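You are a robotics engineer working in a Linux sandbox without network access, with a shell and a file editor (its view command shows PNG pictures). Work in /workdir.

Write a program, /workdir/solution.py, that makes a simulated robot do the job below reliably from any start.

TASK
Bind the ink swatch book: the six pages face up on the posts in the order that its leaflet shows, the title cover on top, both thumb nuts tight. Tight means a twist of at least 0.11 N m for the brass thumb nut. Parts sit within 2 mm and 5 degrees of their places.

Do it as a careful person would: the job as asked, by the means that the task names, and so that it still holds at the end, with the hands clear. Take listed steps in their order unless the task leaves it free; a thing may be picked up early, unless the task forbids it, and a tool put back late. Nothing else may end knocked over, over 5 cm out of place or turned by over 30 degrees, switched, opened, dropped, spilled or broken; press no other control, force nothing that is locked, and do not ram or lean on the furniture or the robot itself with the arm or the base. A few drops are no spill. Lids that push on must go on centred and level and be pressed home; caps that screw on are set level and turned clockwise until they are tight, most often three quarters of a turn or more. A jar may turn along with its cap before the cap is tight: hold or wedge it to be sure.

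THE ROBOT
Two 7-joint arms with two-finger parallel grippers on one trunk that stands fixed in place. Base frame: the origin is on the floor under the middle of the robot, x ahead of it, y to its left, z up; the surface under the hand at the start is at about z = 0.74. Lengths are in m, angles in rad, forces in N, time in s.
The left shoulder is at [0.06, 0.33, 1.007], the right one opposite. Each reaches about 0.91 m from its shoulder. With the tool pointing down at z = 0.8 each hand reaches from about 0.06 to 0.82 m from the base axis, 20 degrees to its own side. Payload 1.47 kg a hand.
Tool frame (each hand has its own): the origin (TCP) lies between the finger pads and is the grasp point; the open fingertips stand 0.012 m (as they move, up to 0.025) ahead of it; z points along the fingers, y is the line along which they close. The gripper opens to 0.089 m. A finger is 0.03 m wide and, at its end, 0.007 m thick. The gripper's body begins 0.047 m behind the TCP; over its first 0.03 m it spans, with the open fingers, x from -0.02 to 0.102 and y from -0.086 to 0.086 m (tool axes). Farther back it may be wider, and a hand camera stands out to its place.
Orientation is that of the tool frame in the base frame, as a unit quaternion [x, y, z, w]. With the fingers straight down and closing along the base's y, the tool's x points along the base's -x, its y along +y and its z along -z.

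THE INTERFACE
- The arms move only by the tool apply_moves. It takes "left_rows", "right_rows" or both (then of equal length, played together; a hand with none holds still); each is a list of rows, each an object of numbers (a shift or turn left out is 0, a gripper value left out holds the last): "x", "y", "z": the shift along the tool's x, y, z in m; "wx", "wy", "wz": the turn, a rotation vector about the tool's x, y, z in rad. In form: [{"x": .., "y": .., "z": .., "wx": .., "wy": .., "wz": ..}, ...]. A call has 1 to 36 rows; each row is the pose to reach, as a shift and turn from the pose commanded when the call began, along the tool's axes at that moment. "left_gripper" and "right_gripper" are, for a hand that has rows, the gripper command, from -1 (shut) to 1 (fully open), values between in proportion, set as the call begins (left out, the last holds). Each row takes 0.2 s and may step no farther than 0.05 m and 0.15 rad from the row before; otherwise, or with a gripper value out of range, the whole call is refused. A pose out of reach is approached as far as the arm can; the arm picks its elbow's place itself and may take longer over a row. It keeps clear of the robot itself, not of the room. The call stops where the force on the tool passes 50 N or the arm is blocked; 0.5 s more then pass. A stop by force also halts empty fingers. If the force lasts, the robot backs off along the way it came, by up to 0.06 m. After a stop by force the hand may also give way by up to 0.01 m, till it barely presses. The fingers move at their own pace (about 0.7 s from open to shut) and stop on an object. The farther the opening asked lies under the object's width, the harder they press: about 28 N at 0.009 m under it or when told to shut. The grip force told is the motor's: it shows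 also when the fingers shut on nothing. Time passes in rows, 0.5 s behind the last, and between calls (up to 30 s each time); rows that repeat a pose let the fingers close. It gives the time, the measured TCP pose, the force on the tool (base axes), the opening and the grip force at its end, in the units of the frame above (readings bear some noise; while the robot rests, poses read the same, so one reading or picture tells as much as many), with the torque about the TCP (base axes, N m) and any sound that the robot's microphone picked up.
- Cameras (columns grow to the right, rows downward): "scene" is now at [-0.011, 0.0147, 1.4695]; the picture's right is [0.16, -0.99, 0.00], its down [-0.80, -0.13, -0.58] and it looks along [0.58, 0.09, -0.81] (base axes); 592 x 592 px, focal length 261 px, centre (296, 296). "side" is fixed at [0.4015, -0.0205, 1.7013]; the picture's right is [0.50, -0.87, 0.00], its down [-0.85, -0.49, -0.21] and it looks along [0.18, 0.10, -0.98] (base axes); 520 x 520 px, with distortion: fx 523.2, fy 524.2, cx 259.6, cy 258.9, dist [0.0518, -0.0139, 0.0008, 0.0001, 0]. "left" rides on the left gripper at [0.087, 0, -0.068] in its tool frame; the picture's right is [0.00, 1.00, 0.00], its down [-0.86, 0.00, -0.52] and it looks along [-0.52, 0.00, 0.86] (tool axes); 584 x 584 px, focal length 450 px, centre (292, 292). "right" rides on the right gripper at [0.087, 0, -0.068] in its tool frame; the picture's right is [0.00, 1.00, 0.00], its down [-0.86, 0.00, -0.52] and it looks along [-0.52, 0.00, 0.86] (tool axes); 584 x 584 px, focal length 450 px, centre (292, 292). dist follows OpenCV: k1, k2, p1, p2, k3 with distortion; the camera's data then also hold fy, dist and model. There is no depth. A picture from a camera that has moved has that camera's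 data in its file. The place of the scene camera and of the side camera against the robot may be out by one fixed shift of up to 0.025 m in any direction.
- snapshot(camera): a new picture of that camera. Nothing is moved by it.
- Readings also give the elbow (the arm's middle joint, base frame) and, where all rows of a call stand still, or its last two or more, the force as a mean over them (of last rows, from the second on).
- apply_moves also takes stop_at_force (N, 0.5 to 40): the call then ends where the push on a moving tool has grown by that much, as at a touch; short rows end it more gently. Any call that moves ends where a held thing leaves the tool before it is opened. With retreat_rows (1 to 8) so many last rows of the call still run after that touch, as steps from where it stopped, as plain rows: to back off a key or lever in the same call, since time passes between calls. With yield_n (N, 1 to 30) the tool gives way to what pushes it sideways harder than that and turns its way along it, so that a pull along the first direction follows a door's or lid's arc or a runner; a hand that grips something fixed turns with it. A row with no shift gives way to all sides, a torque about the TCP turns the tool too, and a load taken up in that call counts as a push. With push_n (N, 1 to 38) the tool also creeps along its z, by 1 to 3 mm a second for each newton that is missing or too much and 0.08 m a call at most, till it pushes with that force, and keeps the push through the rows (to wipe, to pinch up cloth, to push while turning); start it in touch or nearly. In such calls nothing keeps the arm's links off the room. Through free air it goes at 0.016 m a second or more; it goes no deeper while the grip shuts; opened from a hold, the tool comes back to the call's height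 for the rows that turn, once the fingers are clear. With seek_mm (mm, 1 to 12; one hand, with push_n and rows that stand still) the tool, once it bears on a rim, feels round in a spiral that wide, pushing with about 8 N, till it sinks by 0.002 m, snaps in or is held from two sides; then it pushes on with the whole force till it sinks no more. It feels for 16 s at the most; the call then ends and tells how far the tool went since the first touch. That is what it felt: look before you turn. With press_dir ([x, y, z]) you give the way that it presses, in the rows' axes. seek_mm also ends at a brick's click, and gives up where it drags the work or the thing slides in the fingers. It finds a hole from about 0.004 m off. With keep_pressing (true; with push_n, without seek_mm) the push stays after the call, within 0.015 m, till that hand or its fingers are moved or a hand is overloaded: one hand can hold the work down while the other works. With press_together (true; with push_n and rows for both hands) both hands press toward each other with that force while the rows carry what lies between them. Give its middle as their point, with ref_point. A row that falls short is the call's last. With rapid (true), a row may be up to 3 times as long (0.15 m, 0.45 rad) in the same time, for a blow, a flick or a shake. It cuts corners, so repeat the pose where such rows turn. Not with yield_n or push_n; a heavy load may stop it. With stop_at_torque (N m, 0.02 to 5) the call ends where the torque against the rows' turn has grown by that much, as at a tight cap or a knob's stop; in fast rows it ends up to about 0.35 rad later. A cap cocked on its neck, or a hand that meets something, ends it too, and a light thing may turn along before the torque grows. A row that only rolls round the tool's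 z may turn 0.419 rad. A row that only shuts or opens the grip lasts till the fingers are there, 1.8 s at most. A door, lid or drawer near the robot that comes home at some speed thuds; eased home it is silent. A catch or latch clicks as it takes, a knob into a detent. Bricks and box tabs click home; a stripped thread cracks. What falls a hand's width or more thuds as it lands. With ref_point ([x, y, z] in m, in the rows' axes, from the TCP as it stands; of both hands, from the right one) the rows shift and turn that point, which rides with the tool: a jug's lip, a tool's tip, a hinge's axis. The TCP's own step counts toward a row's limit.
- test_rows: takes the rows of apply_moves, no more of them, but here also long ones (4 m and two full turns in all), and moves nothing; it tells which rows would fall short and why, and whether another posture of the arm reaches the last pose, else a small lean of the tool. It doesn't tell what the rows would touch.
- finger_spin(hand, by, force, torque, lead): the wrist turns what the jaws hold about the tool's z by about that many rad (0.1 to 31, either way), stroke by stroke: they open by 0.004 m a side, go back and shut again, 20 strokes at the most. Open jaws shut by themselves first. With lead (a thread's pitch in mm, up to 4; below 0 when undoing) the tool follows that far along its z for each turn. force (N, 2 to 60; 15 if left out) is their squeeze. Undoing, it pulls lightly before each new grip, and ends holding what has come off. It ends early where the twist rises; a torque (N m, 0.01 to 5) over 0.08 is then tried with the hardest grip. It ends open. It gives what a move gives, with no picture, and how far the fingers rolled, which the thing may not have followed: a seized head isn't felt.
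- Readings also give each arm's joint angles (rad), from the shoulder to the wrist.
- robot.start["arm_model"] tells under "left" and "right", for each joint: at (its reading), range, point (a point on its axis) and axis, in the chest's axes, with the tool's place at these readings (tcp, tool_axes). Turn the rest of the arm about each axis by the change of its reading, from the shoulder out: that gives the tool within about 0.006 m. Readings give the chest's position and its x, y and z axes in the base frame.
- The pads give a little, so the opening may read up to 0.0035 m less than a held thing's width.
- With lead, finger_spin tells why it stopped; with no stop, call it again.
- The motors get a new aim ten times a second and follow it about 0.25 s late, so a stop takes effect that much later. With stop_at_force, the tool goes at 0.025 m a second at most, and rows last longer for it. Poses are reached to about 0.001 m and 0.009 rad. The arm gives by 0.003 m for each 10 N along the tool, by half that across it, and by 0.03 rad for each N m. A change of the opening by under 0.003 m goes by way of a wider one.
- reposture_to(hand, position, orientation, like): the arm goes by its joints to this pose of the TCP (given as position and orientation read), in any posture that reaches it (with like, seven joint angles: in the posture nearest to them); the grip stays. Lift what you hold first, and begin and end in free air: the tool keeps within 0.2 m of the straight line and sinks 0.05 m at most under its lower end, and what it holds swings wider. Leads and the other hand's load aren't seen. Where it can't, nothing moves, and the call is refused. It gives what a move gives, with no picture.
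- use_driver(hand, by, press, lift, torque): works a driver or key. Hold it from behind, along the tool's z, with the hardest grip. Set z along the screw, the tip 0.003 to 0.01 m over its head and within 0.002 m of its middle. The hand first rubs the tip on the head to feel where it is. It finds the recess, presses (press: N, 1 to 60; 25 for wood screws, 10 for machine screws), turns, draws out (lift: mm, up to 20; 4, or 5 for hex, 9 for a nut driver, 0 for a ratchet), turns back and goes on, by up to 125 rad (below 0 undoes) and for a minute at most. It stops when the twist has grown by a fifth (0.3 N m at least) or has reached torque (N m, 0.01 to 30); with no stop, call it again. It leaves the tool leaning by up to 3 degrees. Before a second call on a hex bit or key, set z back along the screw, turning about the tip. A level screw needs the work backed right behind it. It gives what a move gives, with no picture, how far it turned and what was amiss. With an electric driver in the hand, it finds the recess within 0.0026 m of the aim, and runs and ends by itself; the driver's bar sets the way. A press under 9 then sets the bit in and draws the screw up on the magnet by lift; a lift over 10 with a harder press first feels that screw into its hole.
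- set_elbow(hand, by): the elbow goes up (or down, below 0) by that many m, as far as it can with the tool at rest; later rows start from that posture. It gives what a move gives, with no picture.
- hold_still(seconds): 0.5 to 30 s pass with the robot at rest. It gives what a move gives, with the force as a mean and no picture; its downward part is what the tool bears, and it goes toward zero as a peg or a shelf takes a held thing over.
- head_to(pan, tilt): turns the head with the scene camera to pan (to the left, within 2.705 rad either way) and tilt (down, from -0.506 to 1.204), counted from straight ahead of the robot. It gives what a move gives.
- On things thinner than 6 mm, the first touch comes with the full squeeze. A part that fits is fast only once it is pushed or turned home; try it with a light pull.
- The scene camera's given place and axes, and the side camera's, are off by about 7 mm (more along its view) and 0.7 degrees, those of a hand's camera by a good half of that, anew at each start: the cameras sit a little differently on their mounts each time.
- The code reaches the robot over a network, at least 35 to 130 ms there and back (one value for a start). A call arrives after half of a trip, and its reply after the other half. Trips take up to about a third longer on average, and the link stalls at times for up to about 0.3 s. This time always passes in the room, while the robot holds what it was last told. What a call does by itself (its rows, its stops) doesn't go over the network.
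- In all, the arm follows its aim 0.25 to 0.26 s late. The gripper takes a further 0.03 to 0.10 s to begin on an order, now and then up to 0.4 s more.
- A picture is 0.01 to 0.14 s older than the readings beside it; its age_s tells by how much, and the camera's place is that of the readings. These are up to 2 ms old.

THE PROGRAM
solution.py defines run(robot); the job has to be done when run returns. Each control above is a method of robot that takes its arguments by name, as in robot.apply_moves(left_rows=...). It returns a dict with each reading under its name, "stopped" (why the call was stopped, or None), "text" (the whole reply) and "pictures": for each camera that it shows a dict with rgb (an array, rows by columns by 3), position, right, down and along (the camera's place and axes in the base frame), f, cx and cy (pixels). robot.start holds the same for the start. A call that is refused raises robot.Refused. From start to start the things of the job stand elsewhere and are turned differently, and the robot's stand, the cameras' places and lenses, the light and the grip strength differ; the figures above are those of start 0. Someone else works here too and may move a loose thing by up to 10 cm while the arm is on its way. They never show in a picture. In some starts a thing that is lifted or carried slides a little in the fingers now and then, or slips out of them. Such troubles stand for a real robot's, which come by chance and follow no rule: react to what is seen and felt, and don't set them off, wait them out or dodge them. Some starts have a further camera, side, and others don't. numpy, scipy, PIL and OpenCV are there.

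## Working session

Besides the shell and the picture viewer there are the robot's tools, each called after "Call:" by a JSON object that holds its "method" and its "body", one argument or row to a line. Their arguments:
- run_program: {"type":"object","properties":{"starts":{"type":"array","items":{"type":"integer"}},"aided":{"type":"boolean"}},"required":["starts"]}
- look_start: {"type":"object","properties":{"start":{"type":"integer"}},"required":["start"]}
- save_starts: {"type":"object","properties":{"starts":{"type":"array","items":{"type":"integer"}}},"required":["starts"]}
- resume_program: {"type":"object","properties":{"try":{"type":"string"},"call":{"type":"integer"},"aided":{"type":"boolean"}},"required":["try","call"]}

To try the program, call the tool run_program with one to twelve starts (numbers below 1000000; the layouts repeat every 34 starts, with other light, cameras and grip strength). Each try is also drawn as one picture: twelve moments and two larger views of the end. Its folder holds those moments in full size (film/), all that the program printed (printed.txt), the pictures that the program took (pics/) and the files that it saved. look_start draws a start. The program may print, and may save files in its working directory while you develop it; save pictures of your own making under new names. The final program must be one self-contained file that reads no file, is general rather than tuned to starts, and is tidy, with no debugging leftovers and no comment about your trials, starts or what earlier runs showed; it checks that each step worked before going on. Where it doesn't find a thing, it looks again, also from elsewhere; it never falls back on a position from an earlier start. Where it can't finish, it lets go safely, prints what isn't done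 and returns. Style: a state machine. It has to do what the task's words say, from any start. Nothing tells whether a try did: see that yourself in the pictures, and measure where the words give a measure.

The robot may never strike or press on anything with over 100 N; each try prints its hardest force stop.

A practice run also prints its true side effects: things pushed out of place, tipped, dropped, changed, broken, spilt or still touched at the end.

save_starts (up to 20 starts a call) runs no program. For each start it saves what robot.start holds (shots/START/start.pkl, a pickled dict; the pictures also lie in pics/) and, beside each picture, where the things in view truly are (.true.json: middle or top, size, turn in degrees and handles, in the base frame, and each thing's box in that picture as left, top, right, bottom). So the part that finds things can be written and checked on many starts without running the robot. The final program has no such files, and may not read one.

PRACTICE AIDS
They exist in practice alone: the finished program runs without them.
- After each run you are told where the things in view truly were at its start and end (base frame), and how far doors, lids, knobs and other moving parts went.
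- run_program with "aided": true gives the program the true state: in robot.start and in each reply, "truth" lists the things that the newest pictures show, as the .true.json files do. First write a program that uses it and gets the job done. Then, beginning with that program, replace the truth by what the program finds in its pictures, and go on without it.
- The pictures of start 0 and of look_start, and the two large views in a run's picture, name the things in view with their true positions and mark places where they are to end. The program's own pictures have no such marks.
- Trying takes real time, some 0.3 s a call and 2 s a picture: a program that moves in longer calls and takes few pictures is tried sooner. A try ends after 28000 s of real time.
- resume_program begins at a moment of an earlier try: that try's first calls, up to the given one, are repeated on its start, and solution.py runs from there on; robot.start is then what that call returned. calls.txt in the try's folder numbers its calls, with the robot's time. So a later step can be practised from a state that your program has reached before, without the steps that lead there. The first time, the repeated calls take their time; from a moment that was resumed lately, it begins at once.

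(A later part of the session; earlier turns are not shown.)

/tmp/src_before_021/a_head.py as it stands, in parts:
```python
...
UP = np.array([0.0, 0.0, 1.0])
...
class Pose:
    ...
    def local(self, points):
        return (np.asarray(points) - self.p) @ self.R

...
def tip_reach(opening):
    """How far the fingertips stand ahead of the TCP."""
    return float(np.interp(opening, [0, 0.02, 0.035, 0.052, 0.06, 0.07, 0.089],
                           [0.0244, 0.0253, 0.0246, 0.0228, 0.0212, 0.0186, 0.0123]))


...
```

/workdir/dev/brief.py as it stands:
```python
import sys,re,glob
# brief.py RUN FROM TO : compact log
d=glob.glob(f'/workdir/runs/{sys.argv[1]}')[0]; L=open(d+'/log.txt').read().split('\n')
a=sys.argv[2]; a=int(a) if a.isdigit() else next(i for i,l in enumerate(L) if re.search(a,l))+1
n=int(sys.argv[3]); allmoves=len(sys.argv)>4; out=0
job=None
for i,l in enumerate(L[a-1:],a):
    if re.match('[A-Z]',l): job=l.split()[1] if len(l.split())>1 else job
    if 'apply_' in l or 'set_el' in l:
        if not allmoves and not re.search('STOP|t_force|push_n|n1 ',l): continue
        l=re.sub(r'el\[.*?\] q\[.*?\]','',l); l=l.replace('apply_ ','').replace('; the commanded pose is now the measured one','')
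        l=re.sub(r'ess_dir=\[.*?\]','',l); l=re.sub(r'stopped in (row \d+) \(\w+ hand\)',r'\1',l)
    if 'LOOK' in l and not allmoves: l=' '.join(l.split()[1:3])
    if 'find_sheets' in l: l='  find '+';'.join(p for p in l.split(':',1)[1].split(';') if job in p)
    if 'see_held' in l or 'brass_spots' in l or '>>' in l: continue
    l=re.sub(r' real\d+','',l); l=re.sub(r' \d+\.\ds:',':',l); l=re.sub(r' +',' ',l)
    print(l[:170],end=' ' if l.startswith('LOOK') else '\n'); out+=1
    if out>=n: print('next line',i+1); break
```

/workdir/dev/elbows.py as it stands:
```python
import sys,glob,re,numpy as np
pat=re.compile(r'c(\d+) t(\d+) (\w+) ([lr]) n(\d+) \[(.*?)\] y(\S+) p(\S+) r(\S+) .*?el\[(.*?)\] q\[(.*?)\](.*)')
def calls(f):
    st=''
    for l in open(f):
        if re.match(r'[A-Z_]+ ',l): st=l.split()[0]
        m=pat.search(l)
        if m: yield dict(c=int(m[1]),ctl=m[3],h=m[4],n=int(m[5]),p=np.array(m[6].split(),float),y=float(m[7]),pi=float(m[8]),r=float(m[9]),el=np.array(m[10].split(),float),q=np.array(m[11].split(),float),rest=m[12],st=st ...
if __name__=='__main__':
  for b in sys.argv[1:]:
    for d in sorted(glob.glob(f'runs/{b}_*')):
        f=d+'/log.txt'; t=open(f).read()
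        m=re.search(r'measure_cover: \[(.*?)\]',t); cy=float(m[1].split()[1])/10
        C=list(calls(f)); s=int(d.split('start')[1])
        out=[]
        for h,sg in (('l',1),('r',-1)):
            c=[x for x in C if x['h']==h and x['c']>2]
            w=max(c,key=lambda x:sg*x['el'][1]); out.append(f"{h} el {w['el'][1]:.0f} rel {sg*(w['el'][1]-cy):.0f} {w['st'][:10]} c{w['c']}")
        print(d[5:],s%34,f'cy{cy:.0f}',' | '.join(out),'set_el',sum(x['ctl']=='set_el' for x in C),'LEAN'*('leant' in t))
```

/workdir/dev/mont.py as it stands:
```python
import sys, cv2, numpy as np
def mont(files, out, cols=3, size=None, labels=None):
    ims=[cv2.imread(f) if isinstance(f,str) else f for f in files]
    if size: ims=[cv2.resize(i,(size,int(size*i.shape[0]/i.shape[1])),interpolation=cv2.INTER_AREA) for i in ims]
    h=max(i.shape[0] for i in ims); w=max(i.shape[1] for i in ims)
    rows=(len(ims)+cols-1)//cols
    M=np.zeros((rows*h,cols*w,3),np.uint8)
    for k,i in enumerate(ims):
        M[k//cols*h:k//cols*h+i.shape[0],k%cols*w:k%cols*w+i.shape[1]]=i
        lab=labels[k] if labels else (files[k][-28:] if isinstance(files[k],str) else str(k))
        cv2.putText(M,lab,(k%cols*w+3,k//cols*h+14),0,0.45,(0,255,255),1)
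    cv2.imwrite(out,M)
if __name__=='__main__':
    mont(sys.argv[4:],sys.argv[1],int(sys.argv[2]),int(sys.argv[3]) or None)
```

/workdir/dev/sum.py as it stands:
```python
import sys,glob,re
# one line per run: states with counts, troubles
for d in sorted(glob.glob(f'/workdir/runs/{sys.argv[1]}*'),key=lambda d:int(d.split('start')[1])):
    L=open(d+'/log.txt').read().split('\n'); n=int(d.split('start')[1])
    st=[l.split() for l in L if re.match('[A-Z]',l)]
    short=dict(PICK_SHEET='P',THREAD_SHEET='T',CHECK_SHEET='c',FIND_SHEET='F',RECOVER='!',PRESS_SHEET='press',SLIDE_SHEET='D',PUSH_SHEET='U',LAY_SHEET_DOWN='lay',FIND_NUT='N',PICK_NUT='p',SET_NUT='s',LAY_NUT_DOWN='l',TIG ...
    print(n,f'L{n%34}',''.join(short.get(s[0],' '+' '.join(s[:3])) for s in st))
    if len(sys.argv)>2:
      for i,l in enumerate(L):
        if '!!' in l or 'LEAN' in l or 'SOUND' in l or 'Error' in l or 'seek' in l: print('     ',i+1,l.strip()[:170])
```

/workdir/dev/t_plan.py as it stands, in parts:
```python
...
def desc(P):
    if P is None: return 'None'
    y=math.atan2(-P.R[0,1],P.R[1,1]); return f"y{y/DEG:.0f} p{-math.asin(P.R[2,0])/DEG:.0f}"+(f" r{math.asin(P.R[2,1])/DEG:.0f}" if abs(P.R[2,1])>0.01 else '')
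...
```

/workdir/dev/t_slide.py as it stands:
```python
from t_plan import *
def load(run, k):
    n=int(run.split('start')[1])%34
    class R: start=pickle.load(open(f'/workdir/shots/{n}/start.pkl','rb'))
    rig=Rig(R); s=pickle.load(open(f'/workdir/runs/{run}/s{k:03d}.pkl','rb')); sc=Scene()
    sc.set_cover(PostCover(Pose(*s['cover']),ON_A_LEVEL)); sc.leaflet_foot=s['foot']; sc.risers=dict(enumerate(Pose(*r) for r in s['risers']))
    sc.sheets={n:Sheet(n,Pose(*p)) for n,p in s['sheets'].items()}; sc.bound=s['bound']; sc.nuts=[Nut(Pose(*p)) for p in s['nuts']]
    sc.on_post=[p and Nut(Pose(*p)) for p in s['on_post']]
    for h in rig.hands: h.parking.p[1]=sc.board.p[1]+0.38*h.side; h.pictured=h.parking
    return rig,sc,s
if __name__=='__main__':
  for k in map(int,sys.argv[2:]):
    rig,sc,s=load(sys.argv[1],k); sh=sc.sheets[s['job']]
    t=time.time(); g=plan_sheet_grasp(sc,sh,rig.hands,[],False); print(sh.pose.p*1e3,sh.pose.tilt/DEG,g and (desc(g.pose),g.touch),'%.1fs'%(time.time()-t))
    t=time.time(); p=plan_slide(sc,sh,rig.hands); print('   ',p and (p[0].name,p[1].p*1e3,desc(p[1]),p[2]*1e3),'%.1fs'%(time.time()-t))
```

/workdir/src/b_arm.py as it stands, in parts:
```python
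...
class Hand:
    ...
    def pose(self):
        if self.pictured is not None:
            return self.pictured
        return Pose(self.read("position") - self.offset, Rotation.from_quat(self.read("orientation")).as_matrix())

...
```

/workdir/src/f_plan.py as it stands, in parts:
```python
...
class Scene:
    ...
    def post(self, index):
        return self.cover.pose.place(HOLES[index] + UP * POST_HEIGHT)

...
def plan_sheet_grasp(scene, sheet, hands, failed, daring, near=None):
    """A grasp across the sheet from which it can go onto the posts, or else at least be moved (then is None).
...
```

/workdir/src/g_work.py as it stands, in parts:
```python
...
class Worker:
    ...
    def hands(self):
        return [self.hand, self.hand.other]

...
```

```bash
cd /workdir; python3 dev/sum.py 021 | cut -c1-420; python3 dev/elbows.py 021; grep -c repost runs/021*/log.txt; grep -h "BUG\|LEAN" runs/021*/log.txt | head
```

```text
274 L2 S R C C PTc PT!FPPFPTc PT BACK_OFF blue t188T BACK_OFF blue t195T BACK_OFF blue t201T BACK_OFF blue t207Tc FIND_POSTS blue t221c PTc PT!FPFPT BACK_OFF green t318Tc PTc PTc Nps! Nps! Npso o o Nps! NplNps! NplNpso o o t t I. END t1058 real1718
280 L8 S R C C PT!FPUFPUFPUFPFPTc PT!Fcpressc PT!FPUFPT BACK_OFF blue t319Tc PT!FPFPFPUFPTc PFPUFPUFPUFPPPFPFPUFPPFPPFPUFPT!FPTc PT!FPTc PTc Nps! Nps! Npso o o Nps! Nps! N o o t t I. END t1370 real1980
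282 L10 S R C C PT!FPT BACK_OFF black t110T BACK_OFF black t115T BACK_OFF black t123Tlay FIND_POSTS black t136FPT BACK_OFF black t160Tc PT!FPTc PTcpressc PT BACK_OFF teal t268T BACK_OFF teal t273T BACK_OFF teal t278T BACK_OFF teal t284T BACK_OFF teal t291T BACK_OFF teal t296lay FIND_POSTS teal t305FPTc PT!FPTc PT!Fcpressc PT!FPUFPUFPUFPUFPUFPUFPUFPUFPUFPUFPUFPUFPUFPUFPUFPUFPUFPUFPUFP. END t772 real1155
284 L12 S R C C PT!FPUFPTc PTc PTc PT!FPTc PT!FPTc PT!FPTc PT BACK_OFF title t359Tc NplNps! NplNps! NplNpso o Nps! NplNps! NplNpso o o t t I. END t1216 real1804
286 L14 S R C C PTc PT!FPUFPTc PT!FPUFPUFPUFPFPTc PT!FPUFPTc PT!FPUFc PTc PT!FPUFPUFPUFPFPFPFPUFPFPFPUFPFPFPUFPFPFPUFPT BACK_OFF title t798T BACK_OFF title t802T BACK_OFF title t807T BACK_OFF title t812T BACK_OFF title t817T BACK_OFF title t822lay FIND_POSTS title t831FPTc Nps! NplNps! NplNpso o NplNps! Nps! NplNpso o t t I. END t1587 real2300
289 L17 S R C C PT!FPUFPTc PT!FPTc PT!FPUFPT BACK_OFF blue t257Tc PT!FPUFPTc PT!FPUFPTc PT!FPUFPTc PT!FPUFPTc Nps! NplNps! Npso o o Nps! Nps! NplNplNpso o o t t I. END t1239 real1895
290 L18 S R C C PT BACK_OFF black t92T BACK_OFF black t96T BACK_OFF black t104T BACK_OFF black t109T BACK_OFF black t115T BACK_OFF black t119lay FIND_POSTS black t128FPT BACK_OFF black t154Tc PTc PT!FPT BACK_OFF blue t231Tc PT BACK_OFF teal t268T BACK_OFF teal t272T BACK_OFF teal t277Tc FIND_POSTS teal t288c PT!FPTc PT!FPUFPT BACK_OFF red t409Tc PT!FPTc Nps! NplNps! Npso o o NplNplNps! NplNplNps! Npso o o t t I. END 
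293 L21 S R C C PT!FPTc PTc PTc PT!FPUFPT BACK_OFF teal t229T BACK_OFF teal t235Tc FIND_POSTS teal t249c PT!FPTc PT BACK_OFF red t326Tc PT!FPUFPUFPUFPFPFPUFPT BACK_OFF title t507TcpresscpresscPFc Nps! Nps! Npso o o Nps! Nps! NplNpso o t t I. END t1227 real1890
295 L23 S R C C PT!FPUFPTc PT!FPUFPTc PT!FPTc PTc PTc PT!FPPTc PT!FPUFPTc Nps! Npl!lNps! NplNplNpso o o NplNplNps! Nps! NplNpso o o t t I. END t1277 real1909
299 L27 S R C C PT!FPTc PT!FPUFPTc PTc PT!FPTc PPT!FPUFPUFPFPFPUFPTc PT!FPPTc PT!FPT BACK_OFF title t485Tc Nps! NplNps! Npso o o Nps! Nps! Npso o o t t I. END t1137 real1760
301 L29 S R C C PT BACK_OFF black t97T BACK_OFF black t103T BACK_OFF black t109T BACK_OFF black t116T BACK_OFF black t124T BACK_OFF black t130lay FIND_POSTS black t140FPTc PT!FPUFPFPTc PT!FPTcpressc PT!FPTc PT BACK_OFF green t396Tcpressc PT!FPTc PT!Fc FIND_POSTS title t482c Nps! NplNps! Npso o o Nps! Nps! NplNpso o o t t I. END t1222 real1815
302 L30 S R C C PTc PT!FPUFPT BACK_OFF purple t165Tc PT!Fc PT!FPTc PTc PT!FPTc PTc Nps! NplNps! Npso o o Nps! Nps! Np! NplNplNplNpso o t t I. END t1126 real1809
021_start274 2 cy7 l el 39 rel 32 LAY_NUT_DO c432 | r el -34 rel 41 CALIBRATE_ c34 set_el 2 
021_start280 8 cy-8 l el 33 rel 41 CALIBRATE_ c11 | r el -40 rel 32 CALIBRATE_ c37 set_el 1 
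021_start282 10 cy7 l el 37 rel 30 CALIBRATE_ c10 | r el -34 rel 40 CALIBRATE_ c32 set_el 0 
021_start284 12 cy-3 l el 35 rel 38 LAY_NUT_DO c304 | r el -47 rel 44 FIND_NUT c403 set_el 58 
021_start286 14 cy7 l el 36 rel 30 LAY_NUT_DO c540 | r el -36 rel 43 FIND_NUT c507 set_el 4 
021_start289 17 cy12 l el 43 rel 31 LAY_NUT_DO c335 | r el -32 rel 44 CALIBRATE_ c34 set_el 6 
021_start290 18 cy7 l el 37 rel 30 CALIBRATE_ c10 | r el -34 rel 41 FIND_NUT c605 set_el 5 
021_start293 21 cy7 l el 37 rel 30 CALIBRATE_ c10 | r el -36 rel 43 FIND_NUT c428 set_el 1 
021_start295 23 cy7 l el 39 rel 32 CALIBRATE_ c10 | r el -42 rel 49 LAY_NUT_DO c277 set_el 2 LEAN
021_start299 27 cy12 l el 37 rel 25 CALIBRATE_ c11 | r el -32 rel 44 PICK_SHEET c164 set_el 1 
021_start301 29 cy7 l el 40 rel 33 CALIBRATE_ c10 | r el -36 rel 43 FIND_NUT c429 set_el 1 
021_start302 30 cy7 l el 38 rel 31 CALIBRATE_ c10 | r el -34 rel 41 CALIBRATE_ c33 set_el 3 
runs/021_start274/log.txt:12
runs/021_start280/log.txt:24
runs/021_start282/log.txt:5
runs/021_start284/log.txt:9
runs/021_start286/log.txt:13
runs/021_start289/log.txt:18
runs/021_start290/log.txt:16
runs/021_start293/log.txt:9
runs/021_start295/log.txt:25
runs/021_start299/log.txt:16
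runs/021_start301/log.txt:16
runs/021_start302/log.txt:12
      LEAN the right forearm leant on something, up to 37 N
```

```bash
cd /workdir && grep -n "SHIFT" runs/021*/log.txt; grep -B12 -A6 "LEAN" runs/021_start295/log.txt | grep -v "brass_spots\|LOOK" | cut -c1-220 | head -30; python3 dev/brief.py 021_start282 'THREAD_SHEET black' 120 | cut -c1-200 | head -130
```

```text
runs/021_start274/log.txt:203:      SHIFT [2.  0.9 0. ]
runs/021_start282/log.txt:346:      SHIFT [-3.2  2.   0. ]
runs/021_start290/log.txt:88:      SHIFT [ 2.7 -0.6  0. ]
runs/021_start301/log.txt:87:      SHIFT [-4.6 -0.7  0. ]
    c269 t487 apply_ r n5 [519.5 -37.  800.5] y-150 p-70 r0 o29.3 g0 F[-0.6 -0.6 -0.1] el[ 26.9 -18.5 116. ] q[ 0.6  0.9  0.  -0. ] gripper=-0.33 
      best_nut 0.0s: [534.2 -28.3 746.1] tilt180.0 az146 s0.85/1.00 T[ 537. -196.  745.] yaw147.0 tilt180 T[534. -28. 745.] yaw-90.0 tilt180
    c271 t488 apply_ r n2 [519.8 -36.5 783.7] y-150 p-70 r0 o29.3 g0 F[-0.3 -0.3  0.6] el[ 27.8 -18.2 114.5] q[0.6 0.9 0.  0. ]  
    c272 t491 apply_ r n10 [518.7 -37.1 766.7] y-150 p-70 r-0 o29.3 g0 F[-0.3 -0.5 -0.3] el[ 28.6 -17.9 113. ] q[0.6 1.  0.  0. ] t_force=3.5 
    c273 t492 apply_ r n1 [518.8 -37.1 766.8] y-150 p-70 r-0 o19.3 g28 F[-0.1 -0.1  0.5] el[ 28.6 -17.9 113. ] q[0.6 1.  0.  0. ] gripper=-0.82 
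      best_nut 0.0s: [534.4 -28.2 746.1] tilt180.0 az91 s0.88/0.80 T[ 537. -196.  745.] yaw147.0 tilt180 T[534. -28. 746.] yaw-90.0 tilt180
    c275 t493 apply_ r n2 [518.4 -38.  797. ] y-150 p-70 r-0 o19.3 g28 F[-0.6 -0.1  0.6] el[ 27.1 -18.6 116.1] q[0.6 0.9 0.  0. ]  
LAY_NUT_DOWN 0 t493 c275 real659
    c276 t494 apply_ r n4 [519.2 -38.  879.5] y-150 p-70 r-0 o19.3 g28 F[-0.3  0.7 -1.1] el[ 22.4 -22.3 123.1] q[ 0.6  0.5  0.  -0. ]  
    c277 t498 apply_ r n22 [ 509.  -132.3  848. ] y135 p-0 r-32 o19.3 g28 F[-0.3 -0.3  0.6] el[ 17.9 -42.  126.2] q[-1.   0.4  1.2  1.9]  STOP stopped in row 14 (right hand): the arm was blocked (forearm on something out
      LEAN the right forearm leant on something, up to 37 N
RECOVER 0 t498 c277 real665 !! stopped in row 14 (right hand): the arm was blocked (forearm on something outside); the commanded pose is now the measured one
    c278 t502 repost r n0 [ 509.2 -132.4  898.2] y134 p-0 r-32 o19.3 g28 F[ 0.3 -1.1 -0.5] el[  9.2 -31.  130. ] q[ 0.2 -0.   0.3  0.5]  
LAY_NUT_DOWN 0 t502 c278 real670
    c279 t504 repost r n0 [ 505.2 -189.1  878.1] y90 p15 r-0 o19.3 g28 F[ 0.8 -0.1 -0.3] el[ 13.1 -31.9 129.5] q[0.1 0.1 0.2 1.5]  
    c280 t505 apply_ r n4 [ 504.4 -188.9  786.8] y90 p15 r0 o19.3 g28 F[-0.6  0.2 -0.2] el[ 19.  -31.4 127.2] q[0.1 0.3 0.2 1.4]  
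    c281 t509 apply_ r n14 [ 505. -189.  772.] y90 p15 r0 o19.3 g28 F[ 0.3 -1.   1.2] el[ 20.  -31.1 126.6] q[0.1 0.3 0.2 1.4] t_force=3.5 STOP stopped in row 14 (right hand): the force on the tool changed by as much as 
THREAD_SHEET black t85 c46
 c48 t89 r n1 [597.3 16.2 811.7] y115 p0 r1 o59.6 g0 F[-0.3 -0.2 -0.5] gripper=0.35 
RECOVER black t89 c48 !! dropped on purpose
FIND_SHEET black t90 c49
LOOK v20  find black [595.3 16.4 763.2] yaw-61.9 tilt4.9 s0.90
 find black [595.3 16.4 763.4] yaw-61.9 tilt4.5 s0.92
PICK_SHEET black t93 c51
 plan_sheet_grasp: right [599.5 9.8 784.1] y118 p-14 r2 open64 touchFalse then [599.9 60. 784.2] y90 p-10 r0
LOOK v21  refit_sheet: black [595.4 16.4 763.4] yaw-62.0 tilt4.8 s0.93/1.00 T[595. 17. 761.] yaw-62.0 tilt5
 plan_sheet_grasp: right [599.6 9.9 784.1] y118 p-14 r2 open64 touchFalse then [599.9 60. 784. ] y90 p-10 r0
 c55 t103 r n10 [598.6 10.7 784.5] y118 p-14 r2 o63.6 g0 F[-0.1 0. 0. ] t_force=3.5 
 c56 t104 r n1 [600.3 10.5 786.5] y118 p-14 r2 o52.0 g27 F[0.9 0.2 3.5] gripper=-0.1 
LOOK v22  refit_sheet: black [593.9 17.2 791.4] yaw-58.9 tilt3.3 s0.91/0.86 T[594. 18. 789.] yaw-59.0 tilt3
THREAD_SHEET black t105 c58
LOOK v23  refit_sheet: black [600.1 69. 796.9] yaw-90.0 tilt1.0 s0.92/0.86 T[600. 69. 795.] yaw-90.0 tilt1
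LOOK v24  refit_sheet: black [600.3 68.6 788.2] yaw-90.0 tilt0.9 s0.92/0.86 T[601. 69. 786.] yaw-90.0 tilt1
 c63 t110 r n19 [600.8 59.2 809.4] y87 p-11 r0 o52.0 g28 F[-0.8 0.2 -0.1] t_force=3.5 STOP row 3: the force on the tool changed by as much as was asked; the commanded pos
BACK_OFF black t110 c63
LOOK v25  refit_sheet: black [600.8 68.4 797.5] yaw-90.1 tilt2.5 s0.88/0.87 T[601. 69. 795.] yaw-90.0 tilt2
THREAD_SHEET black t111 c65
LOOK v26  refit_sheet: black [599.8 69.5 797.1] yaw-90.1 tilt1.1 s0.90/0.86 T[600. 70. 795.] yaw-90.0 tilt1
LOOK v27  refit_sheet: black [600.3 68.6 788. ] yaw-90.1 tilt1.3 s0.91/0.86 T[601. 70. 786.] yaw-90.0 tilt1
 c70 t115 r n19 [600. 61.4 810.2] y87 p-14 r0 o52.0 g28 F[ 0.7 -0.1 0.7] t_force=3.5 STOP row 3: the force on the tool changed by as much as was asked; the commanded pose
BACK_OFF black t115 c70
LOOK v28  refit_sheet: black [599.7 68.5 798.5] yaw-89.9 tilt1.8 s0.92/0.87 T[600. 69. 796.] yaw-90.0 tilt2
THREAD_SHEET black t116 c72
LOOK v29  refit_sheet: black [601.3 68.9 796.7] yaw-90.0 tilt0.2 s0.92/0.87 T[602. 70. 794.] yaw-90.0 tilt1
LOOK v30  refit_sheet: black [600.4 69.5 787.9] yaw-90.0 tilt1.6 s0.90/0.88 T[601. 70. 786.] yaw-90.0 tilt2
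LOOK v31  refit_sheet: black [602.8 68.6 787.6] yaw-90.0 tilt4.3 s0.91/0.87 T[603. 69. 785.] yaw-90.0 tilt4
LOOK v32  refit_sheet: black [600.5 69.9 787.7] yaw-90.0 tilt4.2 s0.93/0.87 T[601. 71. 785.] yaw-90.0 tilt4
LOOK v33  refit_sheet: black [601.8 68.9 786.5] yaw-89.8 tilt4.4 s0.89/0.88 T[602. 70. 784.] yaw-90.0 tilt4
 c83 t123 r n18 [601.4 64.4 810.1] y87 p-20 r-3 o52.0 g28 F[0.2 0.2 0.6] t_force=3.5 STOP row 2: the force on the tool changed by as much as was asked; the commanded pose
BACK_OFF black t123 c83
LOOK v34  refit_sheet: black [601.2 69.3 797.1] yaw-89.7 tilt4.8 s0.91/0.88 T[602. 70. 794.] yaw-90.0 tilt4
THREAD_SHEET black t124 c85
LOOK v35  refit_sheet: black [600.4 70.3 795.4] yaw-90.1 tilt7.5 s0.91/0.88 T[601. 71. 793.] yaw-90.0 tilt7
LOOK v36  refit_sheet: black [600.7 70.3 786.7] yaw-89.8 tilt8.2 s0.89/0.88 T[601. 71. 784.] yaw-90.0 tilt8
LOOK v37  refit_sheet: black [600.3 71. 785.9] yaw-89.6 tilt8.6 s0.88/0.87 T[601. 72. 783.] yaw-90.0 tilt8
LAY_SHEET_DOWN black t128 c91
 c93 t134 r n8 [ 593.3 -129.9 789.4] y-180 p-27 r0 o52.0 g28 F[ 0. 1.5 -0.5] t_force=3.5 
 c94 t135 r n1 [ 593.3 -129.9 789.5] y-180 p-27 r0 o64.3 g0 F[ 0.5 -0.1 0.4] gripper=0.44 
FIND_POSTS black t136 c95
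LOOK v38 LOOK v39  find_cover: [597.6 84.1 757.4] yaw-79.3 tilt0.0 s0.84
 measure_cover: [597.5 83.1 757.4] yaw-79.3 tilt0.0 s0.67 T[597. 84. 769.] yaw-79.0 tilt2
FIND_SHEET black t142 c99
LOOK v40  find black [ 590.5 -130.4 763.8] yaw2.8 tilt1.0 s0.97
 find 
PICK_SHEET black t145 c101
 plan_sheet_grasp: right [ 590.5 -130.4 778.4] y-177 p-0 r0 open64 touchFalse then [597.6 83.1 781.4] y101 p-0 r0
LOOK v41  refit_sheet: black [ 590.5 -130.8 763.8] yaw2.7 tilt0.1 s0.93/1.00 T[ 590. -130. 761.] yaw3.0 tilt0
 plan_sheet_grasp: right [ 590.5 -130.8 778.4] y-177 p-0 r0 open64 touchFalse then [597.6 83.1 781.4] y101 p-0 r0
 c105 t152 r n10 [ 589.7 -131.4 778. ] y-177 p-0 r-0 o63.5 g0 F[-0.1 -0.7 -0.3] t_force=3.5 
 c106 t153 r n1 [ 589.8 -131.4 778.3] y-177 p-0 r-0 o52.0 g28 F[ 0.2 -0.5 0.5] gripper=-0.1 
LOOK v42  refit_sheet: black [ 591.4 -132.3 793.4] yaw2.7 tilt1.1 s0.93/0.82 T[ 591. -131. 791.] yaw3.0 tilt1
THREAD_SHEET black t154 c108
LOOK v43  refit_sheet: black [596.9 85.1 797.3] yaw-79.3 tilt0.3 s0.93/0.82 T[597. 86. 795.] yaw-79.0 tilt0
LOOK v44  refit_sheet: black [597.8 83.1 790.2] yaw-79.3 tilt0.4 s0.95/0.82 T[598. 84. 788.] yaw-79.0 tilt1
 c113 t160 r n19 [598.7 83. 798.7] y101 p-0 r-1 o52.0 g28 F[-0.5 -1.2 -0.2] t_force=3.5 STOP row 7: the force on the tool changed by as much as was asked; the commanded p
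BACK_OFF black t160 c113
LOOK v45  refit_sheet: black [598.4 81.9 796.3] yaw-79.3 tilt0.3 s0.92/0.82 T[599. 83. 794.] yaw-79.0 tilt0
THREAD_SHEET black t161 c115
LOOK v46  refit_sheet: black [597. 83.3 798.9] yaw-79.3 tilt0.3 s0.91/0.82 T[598. 84. 796.] yaw-79.0 tilt0
LOOK v47  refit_sheet: black [597.6 83.8 789.2] yaw-79.3 tilt0.5 s0.96/0.82 T[598. 84. 787.] yaw-79.0 tilt1
 c120 t168 r n18 [597.8 83.5 782. ] y101 p0 r-1 o52.0 g28 F[1. 0.5 0.6] t_force=3.5 
 c121 t169 r n1 [597.8 83.6 782.1] y101 p0 r-1 o63.6 g0 F[-0.2 0.6 0.5] gripper=0.44 
CHECK_SHEET black t170 c122
LOOK v48  refit_sheet: black [598.2 82.6 760.5] yaw-79.3 tilt2.0 s0.89/1.00 T[598. 84. 758.] yaw-79.0 tilt2
CHOOSE black t170 c123
PICK_SHEET purple t170 c123
 plan_sheet_grasp: left [589.9 184. 778.8] y178 p-0 r0 open64 touchFalse then [597.6 83.1 783.8] y101 p-0 r0
LOOK v49  refit_sheet: purple [589.8 184.2 763.6] yaw-2.0 tilt0.1 s0.99/1.00 T[590. 185. 761.] yaw-2.0 tilt0
 plan_sheet_grasp: left [589.8 184.2 778.8] y178 p-0 r0 open64 touchFalse then [597.6 83.1 783.8] y101 p-0 r0
 c128 t180 l n11 [589.3 185. 777.7] y178 p-0 r0 o63.8 g0 F[ 1.6 -0.1 -0.2] t_force=3.5 
 c129 t181 l n1 [589.3 185. 777.9] y178 p-0 r0 o52.3 g28 F[-0.4 0. 1. ] gripper=-0.1 
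LOOK v50  refit_sheet: purple [589.4 184.2 794.2] yaw-2.1 tilt0.8 s0.91/0.82 T[590. 185. 792.] yaw-2.0 tilt1
THREAD_SHEET purple t182 c131
 c133 t186 l n1 [593.6 82.3 811.9] y102 p0 r1 o59.7 g0 F[ 0.3 0.1 -0.7] gripper=0.35 
RECOVER purple t186 c133 !! dropped on purpose
FIND_SHEET purple t187 c134
LOOK v51  find purple [586.4 79.6 762.8] yaw-77.7 tilt2.3 s1.00
 find purple [586.4 79.6 762.8] yaw-77.7 tilt2.3 s1.00
PICK_SHEET purple t190 c136
 plan_sheet_grasp: left [586.4 79.6 782.6] y-78 p-0 r0 open64 touchTrue then [597.6 83.1 787.5] y-79 p0 r-0
LOOK v52  refit_sheet: purple [586.8 79.7 763.5] yaw-77.8 tilt2.0 s1.00/1.00 T[587. 81. 761.] yaw-78.0 tilt2
 plan_sheet_grasp: left [586.8 79.7 782.6] y-78 p-0 r0 open64 touchTrue then [597.6 83.1 788.1] y-79 p0 r-0
 c140 t204 l n12 [586. 78.7 780. ] y-78 p0 r0 o63.6 g0 F[-1.4 0. 0.5] t_force=3.5 STOP row 11: the force on the tool changed by as much as was asked; the commanded pose n
 c141 t205 l n1 [586.9 79.4 782.6] y-78 p0 r0 o51.9 g27 F[-1.7 -0.7 5.7] gripper=-0.1 
next line 273
```

```bash
cd /workdir && python3 dev/mont.py /tmp/m.png 3 500 runs/021_start282/v02{0,1,2,3}.png runs/021_start282/v038.png $(ls runs/021_start282/v*.png | tail -1); python3 - <<'E'
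import pickle
for k in range(19,25):
    t=pickle.load(open(f'/workdir/runs/021_start282/v{k:03d}.pkl','rb'))['truth']
    print(k,[(x['name'],x['centre'],x.get('yaw'),x.get('tilt')) for x in t if 'post' in x['name']])
E
n=$(grep -n "THREAD_SHEET title" runs/021_start282/log.txt | head -1 | cut -d: -f1); awk -v n=$n 'NR>=n' runs/021_start282/log.txt | grep "find_sheets\|plan_\|STOP\|refit" | cut -c1-200 | sed -e 's/ el\[[^]]*\] q\[[^]]*\]//' | head -40
```

```text
19 [('post cover', [0.6, 0.07, 0.767], -90.0, 0)]
20 [('post cover', [0.6, 0.07, 0.767], -90.0, 0)]
21 [('post cover', [0.6, 0.07, 0.767], -90.0, 0)]
22 [('post cover', [0.594, 0.082, 0.769], -79.0, 2)]
23 [('post cover', [0.594, 0.082, 0.769], -79.0, 2)]
24 [('post cover', [0.594, 0.082, 0.769], -79.0, 2)]
      find_sheets 1.7s: red [600.   81.7 772.9] yaw-79.5 tilt2.2 s0.89; title [696.6 140.9 763.3] yaw-91.4 tilt16.9 s0.97
      find_sheets 2.4s: 
      plan_sheet_grasp 0.3s: None
      plan_push 2.6s: left [739.4 139.9 792. ] y-91 p-0 r0 shift [-16.    0.4  -0. ] touchTrue
      find_sheets 2.7s: red [600.   81.8 773. ] yaw-79.6 tilt2.3 s0.88; title [687.9 140.5 761.4] yaw-92.9 tilt14.1 s0.97
      find_sheets 1.2s: 
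      plan_sheet_grasp 0.3s: None
      plan_push 0.2s: left [675.2  80.1 778.8] y177 p-0 r0 shift [  4.8 100.9  -0. ] touchTrue
    c323 t478 apply_ l n28 [675.1  92.7 776.9] y177 p-0 r0 o0.0 g22 F[-1.4  3.7  4.2] t_force=8.0 STOP stopped in row 6 (left hand): the force on the tool 
    c324 t479 apply_ l n3 [676.1  88.3 777. ] y177 p0 r-0 o0.0 g22 F[-0.1 -0.9  1.8] t_force=8.0 STOP stopped in row 3 (left hand): the force on the tool c
      find_sheets 1.4s: red [599.9  81.8 773. ] yaw-79.5 tilt2.2 s0.86; title [686.1 149.8 761.6] yaw-91.8 tilt11.6 s0.98
      find_sheets 1.4s: 
      plan_sheet_grasp 0.3s: None
      plan_push 0.2s: left [678.2 211.1 778.8] y178 p-0 r0 shift [ -2.7 -92.    0. ] touchTrue
    c331 t494 apply_ l n26 [678.4 197.5 776.8] y178 p-0 r-0 o0.1 g22 F[-2.3 -0.7  2.8] t_force=8.0 STOP stopped in row 6 (left hand): the force on the tool
      find_sheets 1.4s: title [683.  137.9 760.9] yaw-93.2 tilt11.1 s0.96
      find_sheets 2.0s: 
      plan_sheet_grasp 1.8s: None
      plan_push 0.2s: left [669.8  77.5 778.8] y177 p-0 r0 shift [  5.8 103.8  -0. ] touchTrue
    c339 t513 apply_ l n28 [673.  131.8 776.7] y177 p0 r0 o0.1 g21 F[0.8 1.3 2.1] t_force=8.0 STOP stopped in row 16 (left hand): the force on the tool cha
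      find_sheets 1.6s: red [600.   81.6 772.8] yaw-79.6 tilt2.4 s0.90; title [679.6 190.2 760.2] yaw-91.8 tilt10.0 s0.98
      find_sheets 1.4s: 
      plan_sheet_grasp 1.8s: None
      plan_push 0.1s: left [677.7 129.2 780. ] y178 p-0 r0 shift [ 1.6 53.  -0. ] touchFalse
      find_sheets 1.5s: title [679.  231.  755.6] yaw-91.2 tilt1.1 s0.98
      find_sheets 0.1s: 
      plan_sheet_grasp 0.9s: None
      plan_push 0.2s: left [717.8 220.1 778.8] y-91 p-0 r0 shift [-11.    0.2  -0. ] touchTrue
    c353 t547 apply_ l n15 [718.7 219.4 776.6] y-91 p-0 r0 o0.2 g23 F[ 0.3 -0.2 -0.5] t_force=3.5 STOP stopped in row 15 (left hand): the force on the tool
      find_sheets 1.3s: title [673.1 230.7 755.7] yaw-90.9 tilt1.3 s0.97
      find_sheets 0.1s: 
      plan_sheet_grasp 0.9s: None
      plan_push 0.3s: left [684.  285.5 779.8] y179 p0 r-15 shift [ -0.2 -11.4   0. ] touchTrue
      find_sheets 1.5s: title [672.5 222.8 755.6] yaw-91.3 tilt1.3 s0.98
      find_sheets 0.1s: 
      plan_sheet_grasp 1.0s: None
      plan_push 0.6s: left [711.7 231.9 778.8] y-91 p-0 r0 shift [-11.    0.3  -0. ] touchTrue
    c371 t583 apply_ l n3 [702.8 232.6 776.5] y-91 p-0 r0 o0.0 g22 F[0.9 0.3 0.8] t_force=8.0 STOP stopped in row 3 (left hand): the force on the tool chan
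      find_sheets 2.1s: title [666.5 222.6 755.7] yaw-91.3 tilt1.1 s0.98
      find_sheets 0.2s: 
```

View /tmp/m.png

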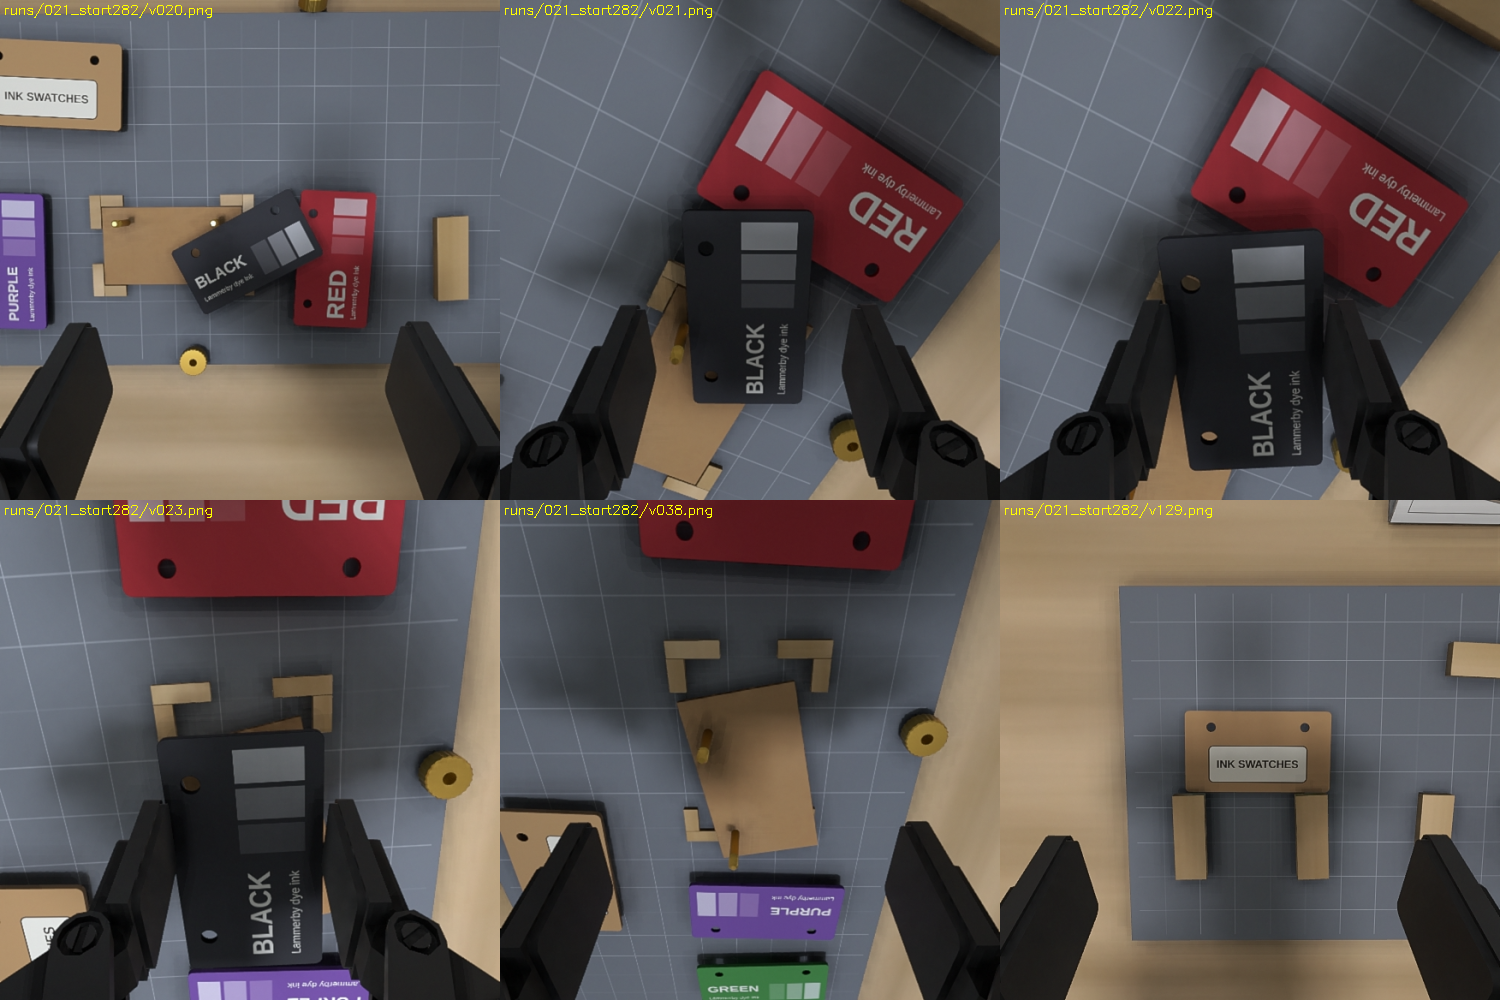

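```bash
cd /workdir/dev && cat > /tmp/t1.py <<'E'
import sys; sys.path.insert(0,'/workdir/dev')
from t_slide import *
rig,sc,s=load('021_start282',51); sh=sc.sheets['black']
g=plan_sheet_grasp(sc,sh,rig.hands[::-1],[],False); print(desc(g.pose),g.pose.p,g.opening)
for z in (0,-0.005,-0.01,-0.015,-0.02):
    print(z,g.pose.local(sc.post(1)+UP*z)*1e3, tip_reach(0.052))
E
python3 /tmp/t1.py; cd ..; grep -n "set_cover\|\.board\b" src/*.py | cut -c1-170; grep -n "SHIFTED\|HARDLY" src/*.py | cut -c1-200
```

```text
y118 p-14 r2 [0.6  0.01 0.78] 0.06400000000000004
0 [-15.55 -28.4   -3.58] 0.0228
-0.005 [-16.76 -28.59   1.27] 0.0228
-0.01 [-17.97 -28.77   6.11] 0.0228
-0.015 [-19.18 -28.96  10.96] 0.0228
-0.02 [-20.39 -29.15  15.81] 0.0228
src/f_plan.py:12:        self.board = None
src/f_plan.py:20:    def set_cover(self, cover):
src/f_plan.py:22:        self.board = level(cover.pose.place([0, BOARD_OFFSET, -COVER_SIZE[2]]), cover.pose.yaw)
src/f_plan.py:25:        self.risers[sheet.name] = level([*sheet.pose.p[:2], self.board.p[2] + RISER_SIZE[2]], sheet.pose.yaw)
src/f_plan.py:57:        return self.board @ Pose([0, self.leaflet_foot, -BOARD_SIZE[2]], turn([math.pi / 2 - lean, 0, 0]))
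src/f_plan.py:61:        yield "board", self.board, BOARD_SIZE
src/f_plan.py:78:        heights = points[..., 2] - self.board.p[2] + BOARD_SIZE[2]
src/f_plan.py:94:        return abs(self.board.local(point)[0])
src/f_plan.py:112:        spots = self.board.place(grid(np.arange(-0.3, 0.301, 0.03), np.arange(-0.26, 0.1, 0.02), [0]))
src/f_plan.py:432:    places = [(0, riser) for riser in scene.risers.values()] + [(1, level(spot, scene.board.yaw)) for spot in scene.free_spots(0.065)[::3]]
src/f_plan.py:469:            corners[1:1] = [corner.shifted(-back * scene.board.R[:, 1]) for corner in corners]
src/g_work.py:81:        z = (scene.board.p[2] if scene.cover else TABLE_GUESS + BOARD_SIZE[2]) + RISER_SIZE[2]
src/g_work.py:93:        for spot in brass_spots(view, scene.board.p[2] + NUT_DISC / 2):
src/g_work.py:94:            x, y, _ = scene.board.local(spot)
src/h_binder.py:76:        scene.set_cover(max(covers, key=lambda cover: cover.support))
src/h_binder.py:77:        scene.leaflet_foot = leaflet_foot(views, scene.board)
src/h_binder.py:79:            hand.parking.p[1] = scene.board.p[1] + hand.side * (BOARD_SIZE[0] / 2 + 0.05)
src/h_binder.py:106:            scene.set_cover(cover)
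src/h_binder.py:309:        scene.set_cover(cover)
src/h_binder.py:363:            scene.set_cover(self.measure_cover(scene.cover.pose, HARDLY_MOVED, scene.stack) or scene.cover)
src/d_sheet.py:5:SHIFTED = (0.003, 0.003, 0.0001, 0.0001, 0.0001, 0.03)
src/d_sheet.py:6:HARDLY_MOVED = (0.0003, 0.0003, 0.0001, 0.0001, 0.0001, 0.01)
src/h_binder.py:295:        posts = refit_cover(scene.cover.pose, [view], SHIFTED, scene.stack + sheet.size[2])
src/h_binder.py:306:        cover = self.measure_cover(scene.cover.pose, SHIFTED, scene.stack + threaded * sheet_size(self.job)[2])
src/h_binder.py:363:            scene.set_cover(self.measure_cover(scene.cover.pose, HARDLY_MOVED, scene.stack) or scene.cover)
```

```bash
cd /workdir && grep -n "set_el" runs/021_start284/log.txt | cut -c1-170 | awk 'NR%8==1'; n=$(grep -n "set_el" runs/021_start284/log.txt | sed -n 2p | cut -d: -f1); sed -n "$((n-12)),$((n+6))p" runs/021_start284/log.txt | grep " c[0-9]" | cut -c1-170; python3 dev/brief.py 021_start290 'THREAD_SHEET teal' 36 | cut -c1-170;  python3 dev/brief.py 021_start293 'THREAD_SHEET red' 12 | cut -c1-170
```

```text
462:    c246 t403 set_el r n0 [ 439.6 -271.9  788.7] y-179 p-55 r0 o29.6 g0 F[-0.5  0.5  0.3] el[ 11.4 -31.4 129.9] q[ 0.9  0.  -0.6  3.1] by=0.0 
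514:    c280 t460 set_el r n0 [586.9  22.6 837. ] y64 p0 r0 o88.4 g0 F[-0.6 -0.6  0.2] el[ 32.2 -30.4 114.2] q[ 3.1 -1.  -2.1  3.1] by=0.06 
625:    c350 t578 set_el r n0 [548.7   2.9 829.9] y171 p-10 r-0 o20.0 g28 F[-1.  -0.4 -0.6] el[ 27.9 -31.2 120.7] q[ 3.  -0.7 -2.2  1.3] by=0.05 
665:    c376 t618 set_el r n0 [567.7   3.1 820.8] y-60 p0 r0 o19.8 g27 F[-0.4  1.2 -0.9] el[ 30.9 -31.4 117.1] q[ 3.  -0.9 -2.2 -1.1] by=0.06 
710:    c404 t787 set_el r n0 [ 559.5 -404.6  968.8] y-180 p0 r-0 o30.3 g0 F[ 0.1  0.2 -0.7] el[ 14.2 -38.4 128.8] q[ 2.1 -0.2 -2.2 -0. ] by=0.04 
772:    c446 t863 set_el r n0 [573.6 -72.1 858. ] y180 p-0 r0 o88.6 g0 F[0.  0.4 0.3] el[ 25.4 -31.2 123. ] q[ 3.  -0.6 -2.5  0.7] by=0.06 
811:    c472 t914 set_el r n0 [ 609.6 -177.6  838.5] y180 p-0 r0 o88.9 g0 F[ 0.1  0.7 -0.5] el[ 25.6 -35.4 122.6] q[ 2.9 -0.6 -2.5  0.6] by=0.05 
863:    c501 t962 set_el r n0 [569.2 -66.6 882.4] y-60 p0 r-0 o89.0 g0 F[ 0.7  0.1 -0.4] el[ 24.6 -31.5 124. ] q[ 3.1 -0.5 -2.5 -1.4] by=0.02 
    c243 t401 apply_ r n9 [ 437.6 -273.2  806. ] y-178 p-55 r-0 o29.6 g0 F[-0.2  0.6 -1.6] el[  9.3 -34.1 130.3] q[ 0.8 -0.1 -0.7  3. ] gripper=-0.33 
    c244 LOOK v81 r [ 438.  -272.7  805.6] y-178 p-55 r-0
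    c245 t402 apply_ r n2 [ 439.3 -271.6  788.4] y-179 p-55 r0 o29.6 g0 F[-0.1  0.1  0.1] el[ 11.4 -31.4 129.9] q[ 0.9  0.  -0.6  3.1]  
    c246 t403 set_el r n0 [ 439.6 -271.9  788.7] y-179 p-55 r0 o29.6 g0 F[-0.5  0.5  0.3] el[ 11.4 -31.4 129.9] q[ 0.9  0.  -0.6  3.1] by=0.0 
    c247 t406 apply_ r n11 [ 439.7 -273.   770.9] y-179 p-55 r0 o29.6 g0 F[-0.3 -0.1 -1.1] el[ 14.  -31.8 128.9] q[0.1 0.1 0.1 3.1] t_force=3.5 
    c248 t407 apply_ r n1 [ 439.7 -273.   770.9] y-179 p-55 r0 o19.6 g28 F[-0.1  0.1 -0.5] el[ 14.  -31.8 128.9] q[0.1 0.1 0.1 3.1] gripper=-0.82 
    c249 LOOK v82 r [ 439.8 -273.1  770.6] y-179 p-55 r0
    c250 t408 apply_ r n2 [ 440.4 -273.4  800.3] y-179 p-55 r0 o19.6 g27 F[0.2 0.1 0.3] el[ 10.  -31.9 130.3] q[ 0.1 -0.   0.1  3. ]  
LAY_NUT_DOWN 0 t408 c250 real565
    c251 t413 apply_ r n21 [ 595.2 -189.6  795.5] y60 p10 r0 o19.6 g28 F[ 0.1  0.5 -0.9] el[ 25.8 -43.3 120.4] q[ 2.5 -0.7 -2.2  2.8]  
    c252 t415 set_el r n0 [ 596.  -190.   796.8] y60 p10 r0 o19.6 g28 F[-0.5  0.6  0.7] el[ 24.  -33.7 124.3] q[ 3.  -0.5 -2.8  2.3] by=0.04 
    c253 t418 apply_ r n14 [ 596.5 -190.8  780. ] y60 p10 r0 o19.6 g28 F[ 0.1 -0.1 -0.2] el[ 25.5 -37.6 122.6] q[ 2.8 -0.6 -2.5  2.5] t_force=3.5 STOP stopped in row 12 (
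    c254 t419 apply_ r n1 [ 596.4 -190.8  779.9] y60 p10 r0 o31.5 g0 F[ 0.4 -0.5  0.4] el[ 25.5 -37.6 122.6] q[ 2.8 -0.6 -2.5  2.5] gripper=-0.28 
    c255 t420 apply_ r n2 [ 595.5 -191.7  814.9] y60 p10 r0 o31.5 g0 F[0.3 0.8 0. ] el[ 24.1 -37.6 124.1] q[ 2.7 -0.5 -2.5  2.5]  
    c256 t421 set_el r n0 [ 596.  -192.2  815.4] y60 p10 r0 o31.5 g0 F[-0.8  0.1 -0.2] el[ 22.9 -33.7 125.2] q[ 3.  -0.4 -2.7  2.3] by=0.01 
FIND_NUT 0 t421 c256 real578
    c257 t422 apply_ r n4 [ 603.7 -178.8  838.4] y60 p-0 r-0 o88.4 g0 F[ 0.2 -0.2 -0.9] el[ 24.1 -33.  124.2] q[ 3.  -0.5 -2.7  2.5] gripper=1.0 
THREAD_SHEET teal t259 c214
LOOK v80  refit_sheet: teal [601.7 70.6 796.7] yaw-89.9 tilt0.1 s0.96/0.81 T[601. 71. 794.] yaw-90.0 tilt0
LOOK v81  refit_sheet: teal [602. 71.4 788.1] yaw-89.9 tilt0.2 s0.97/0.81 T[602. 72. 785.] yaw-90.0 tilt0
LOOK v82  refit_sheet: teal [602. 70.4 787.8] yaw-90.0 tilt0.3 s0.98/0.81 T[602. 71. 785.] yaw-90.0 tilt0
LOOK v83  refit_sheet: teal [601.3 69.5 787.9] yaw-89.9 tilt0.2 s0.97/0.81 T[601. 70. 785.] yaw-90.0 tilt0
 c223 t268 l n13 [601. 69.9 796. ] y90 p-0 r-0 o51.9 g27 F[-0.2 -0.3 -0.6] t_force=3.5 STOP row 8: the force on the tool changed by as much as was asked; the commanded po
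BACK_OFF teal t268 c223
LOOK v84  refit_sheet: teal [600.8 69.9 795.3] yaw-89.9 tilt0.3 s0.96/0.81 T[600. 70. 793.] yaw-90.0 tilt0
THREAD_SHEET teal t268 c225
LOOK v85  refit_sheet: teal [600.6 70.3 797.5] yaw-89.9 tilt0.2 s0.97/0.81 T[600. 70. 794.] yaw-90.0 tilt0
LOOK v86  refit_sheet: teal [600.7 70. 788.4] yaw-89.9 tilt0.2 s0.97/0.81 T[600. 70. 786.] yaw-90.0 tilt0
 c230 t272 l n14 [601.5 69.8 796.6] y90 p-0 r-0 o51.9 g27 F[-0.2 0.8 -1. ] t_force=3.5 STOP row 6: the force on the tool changed by as much as was asked; the commanded po
BACK_OFF teal t272 c230
LOOK v87  refit_sheet: teal [602. 68.7 796.7] yaw-89.9 tilt0.3 s0.95/0.81 T[602. 69. 794.] yaw-90.0 tilt0
THREAD_SHEET teal t273 c232
LOOK v88  refit_sheet: teal [602. 70.3 798.2] yaw-89.9 tilt0.1 s0.95/0.81 T[602. 71. 795.] yaw-90.0 tilt0
LOOK v89  refit_sheet: teal [602.5 70.6 787.9] yaw-89.9 tilt0.2 s0.97/0.81 T[602. 71. 785.] yaw-90.0 tilt0
 c237 t277 l n13 [602.9 70.3 798.6] y90 p-0 r-1 o51.9 g27 F[-0.6 -0.2 0.7] t_force=3.5 STOP row 6: the force on the tool changed by as much as was asked; the commanded po
BACK_OFF teal t277 c237
LOOK v90  refit_sheet: teal [601.5 70.9 798.6] yaw-90.0 tilt0.4 s0.95/0.81 T[601. 71. 796.] yaw-90.0 tilt0
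THREAD_SHEET teal t278 c239
LOOK v91  refit_sheet: teal [601.4 71.7 797.3] yaw-90.0 tilt0.1 s0.96/0.81 T[601. 72. 794.] yaw-90.0 tilt0
LOOK v92  refit_sheet: teal [602.7 70.6 788.4] yaw-90.0 tilt0.2 s0.97/0.81 T[602. 71. 786.] yaw-90.0 tilt0
next line 472
THREAD_SHEET red t318 c205
LOOK v71  refit_sheet: red [600.3 69.9 796.3] yaw-89.7 tilt0.4 s0.97/0.81 T[600. 69. 794.] yaw-90.0 tilt0
LOOK v72  refit_sheet: red [600.1 70.2 787.5] yaw-90.2 tilt0.5 s0.96/0.81 T[600. 70. 785.] yaw-90.0 tilt0
 c210 t326 l n8 [601.5 69.4 795.3] y90 p-0 r0 o52.0 g25 F[-1.2 0.2 0.4] t_force=3.5 STOP row 7: the force on the tool changed by as much as was asked; the commanded pose 
BACK_OFF red t326 c210
LOOK v73  refit_sheet: red [602.2 70.6 796.4] yaw-90.2 tilt0.1 s0.97/0.81 T[602. 70. 794.] yaw-90.0 tilt0
THREAD_SHEET red t327 c212
LOOK v74  refit_sheet: red [600.1 71.8 796.4] yaw-90.2 tilt0.2 s0.96/0.81 T[600. 71. 794.] yaw-90.0 tilt0
next line 408
```

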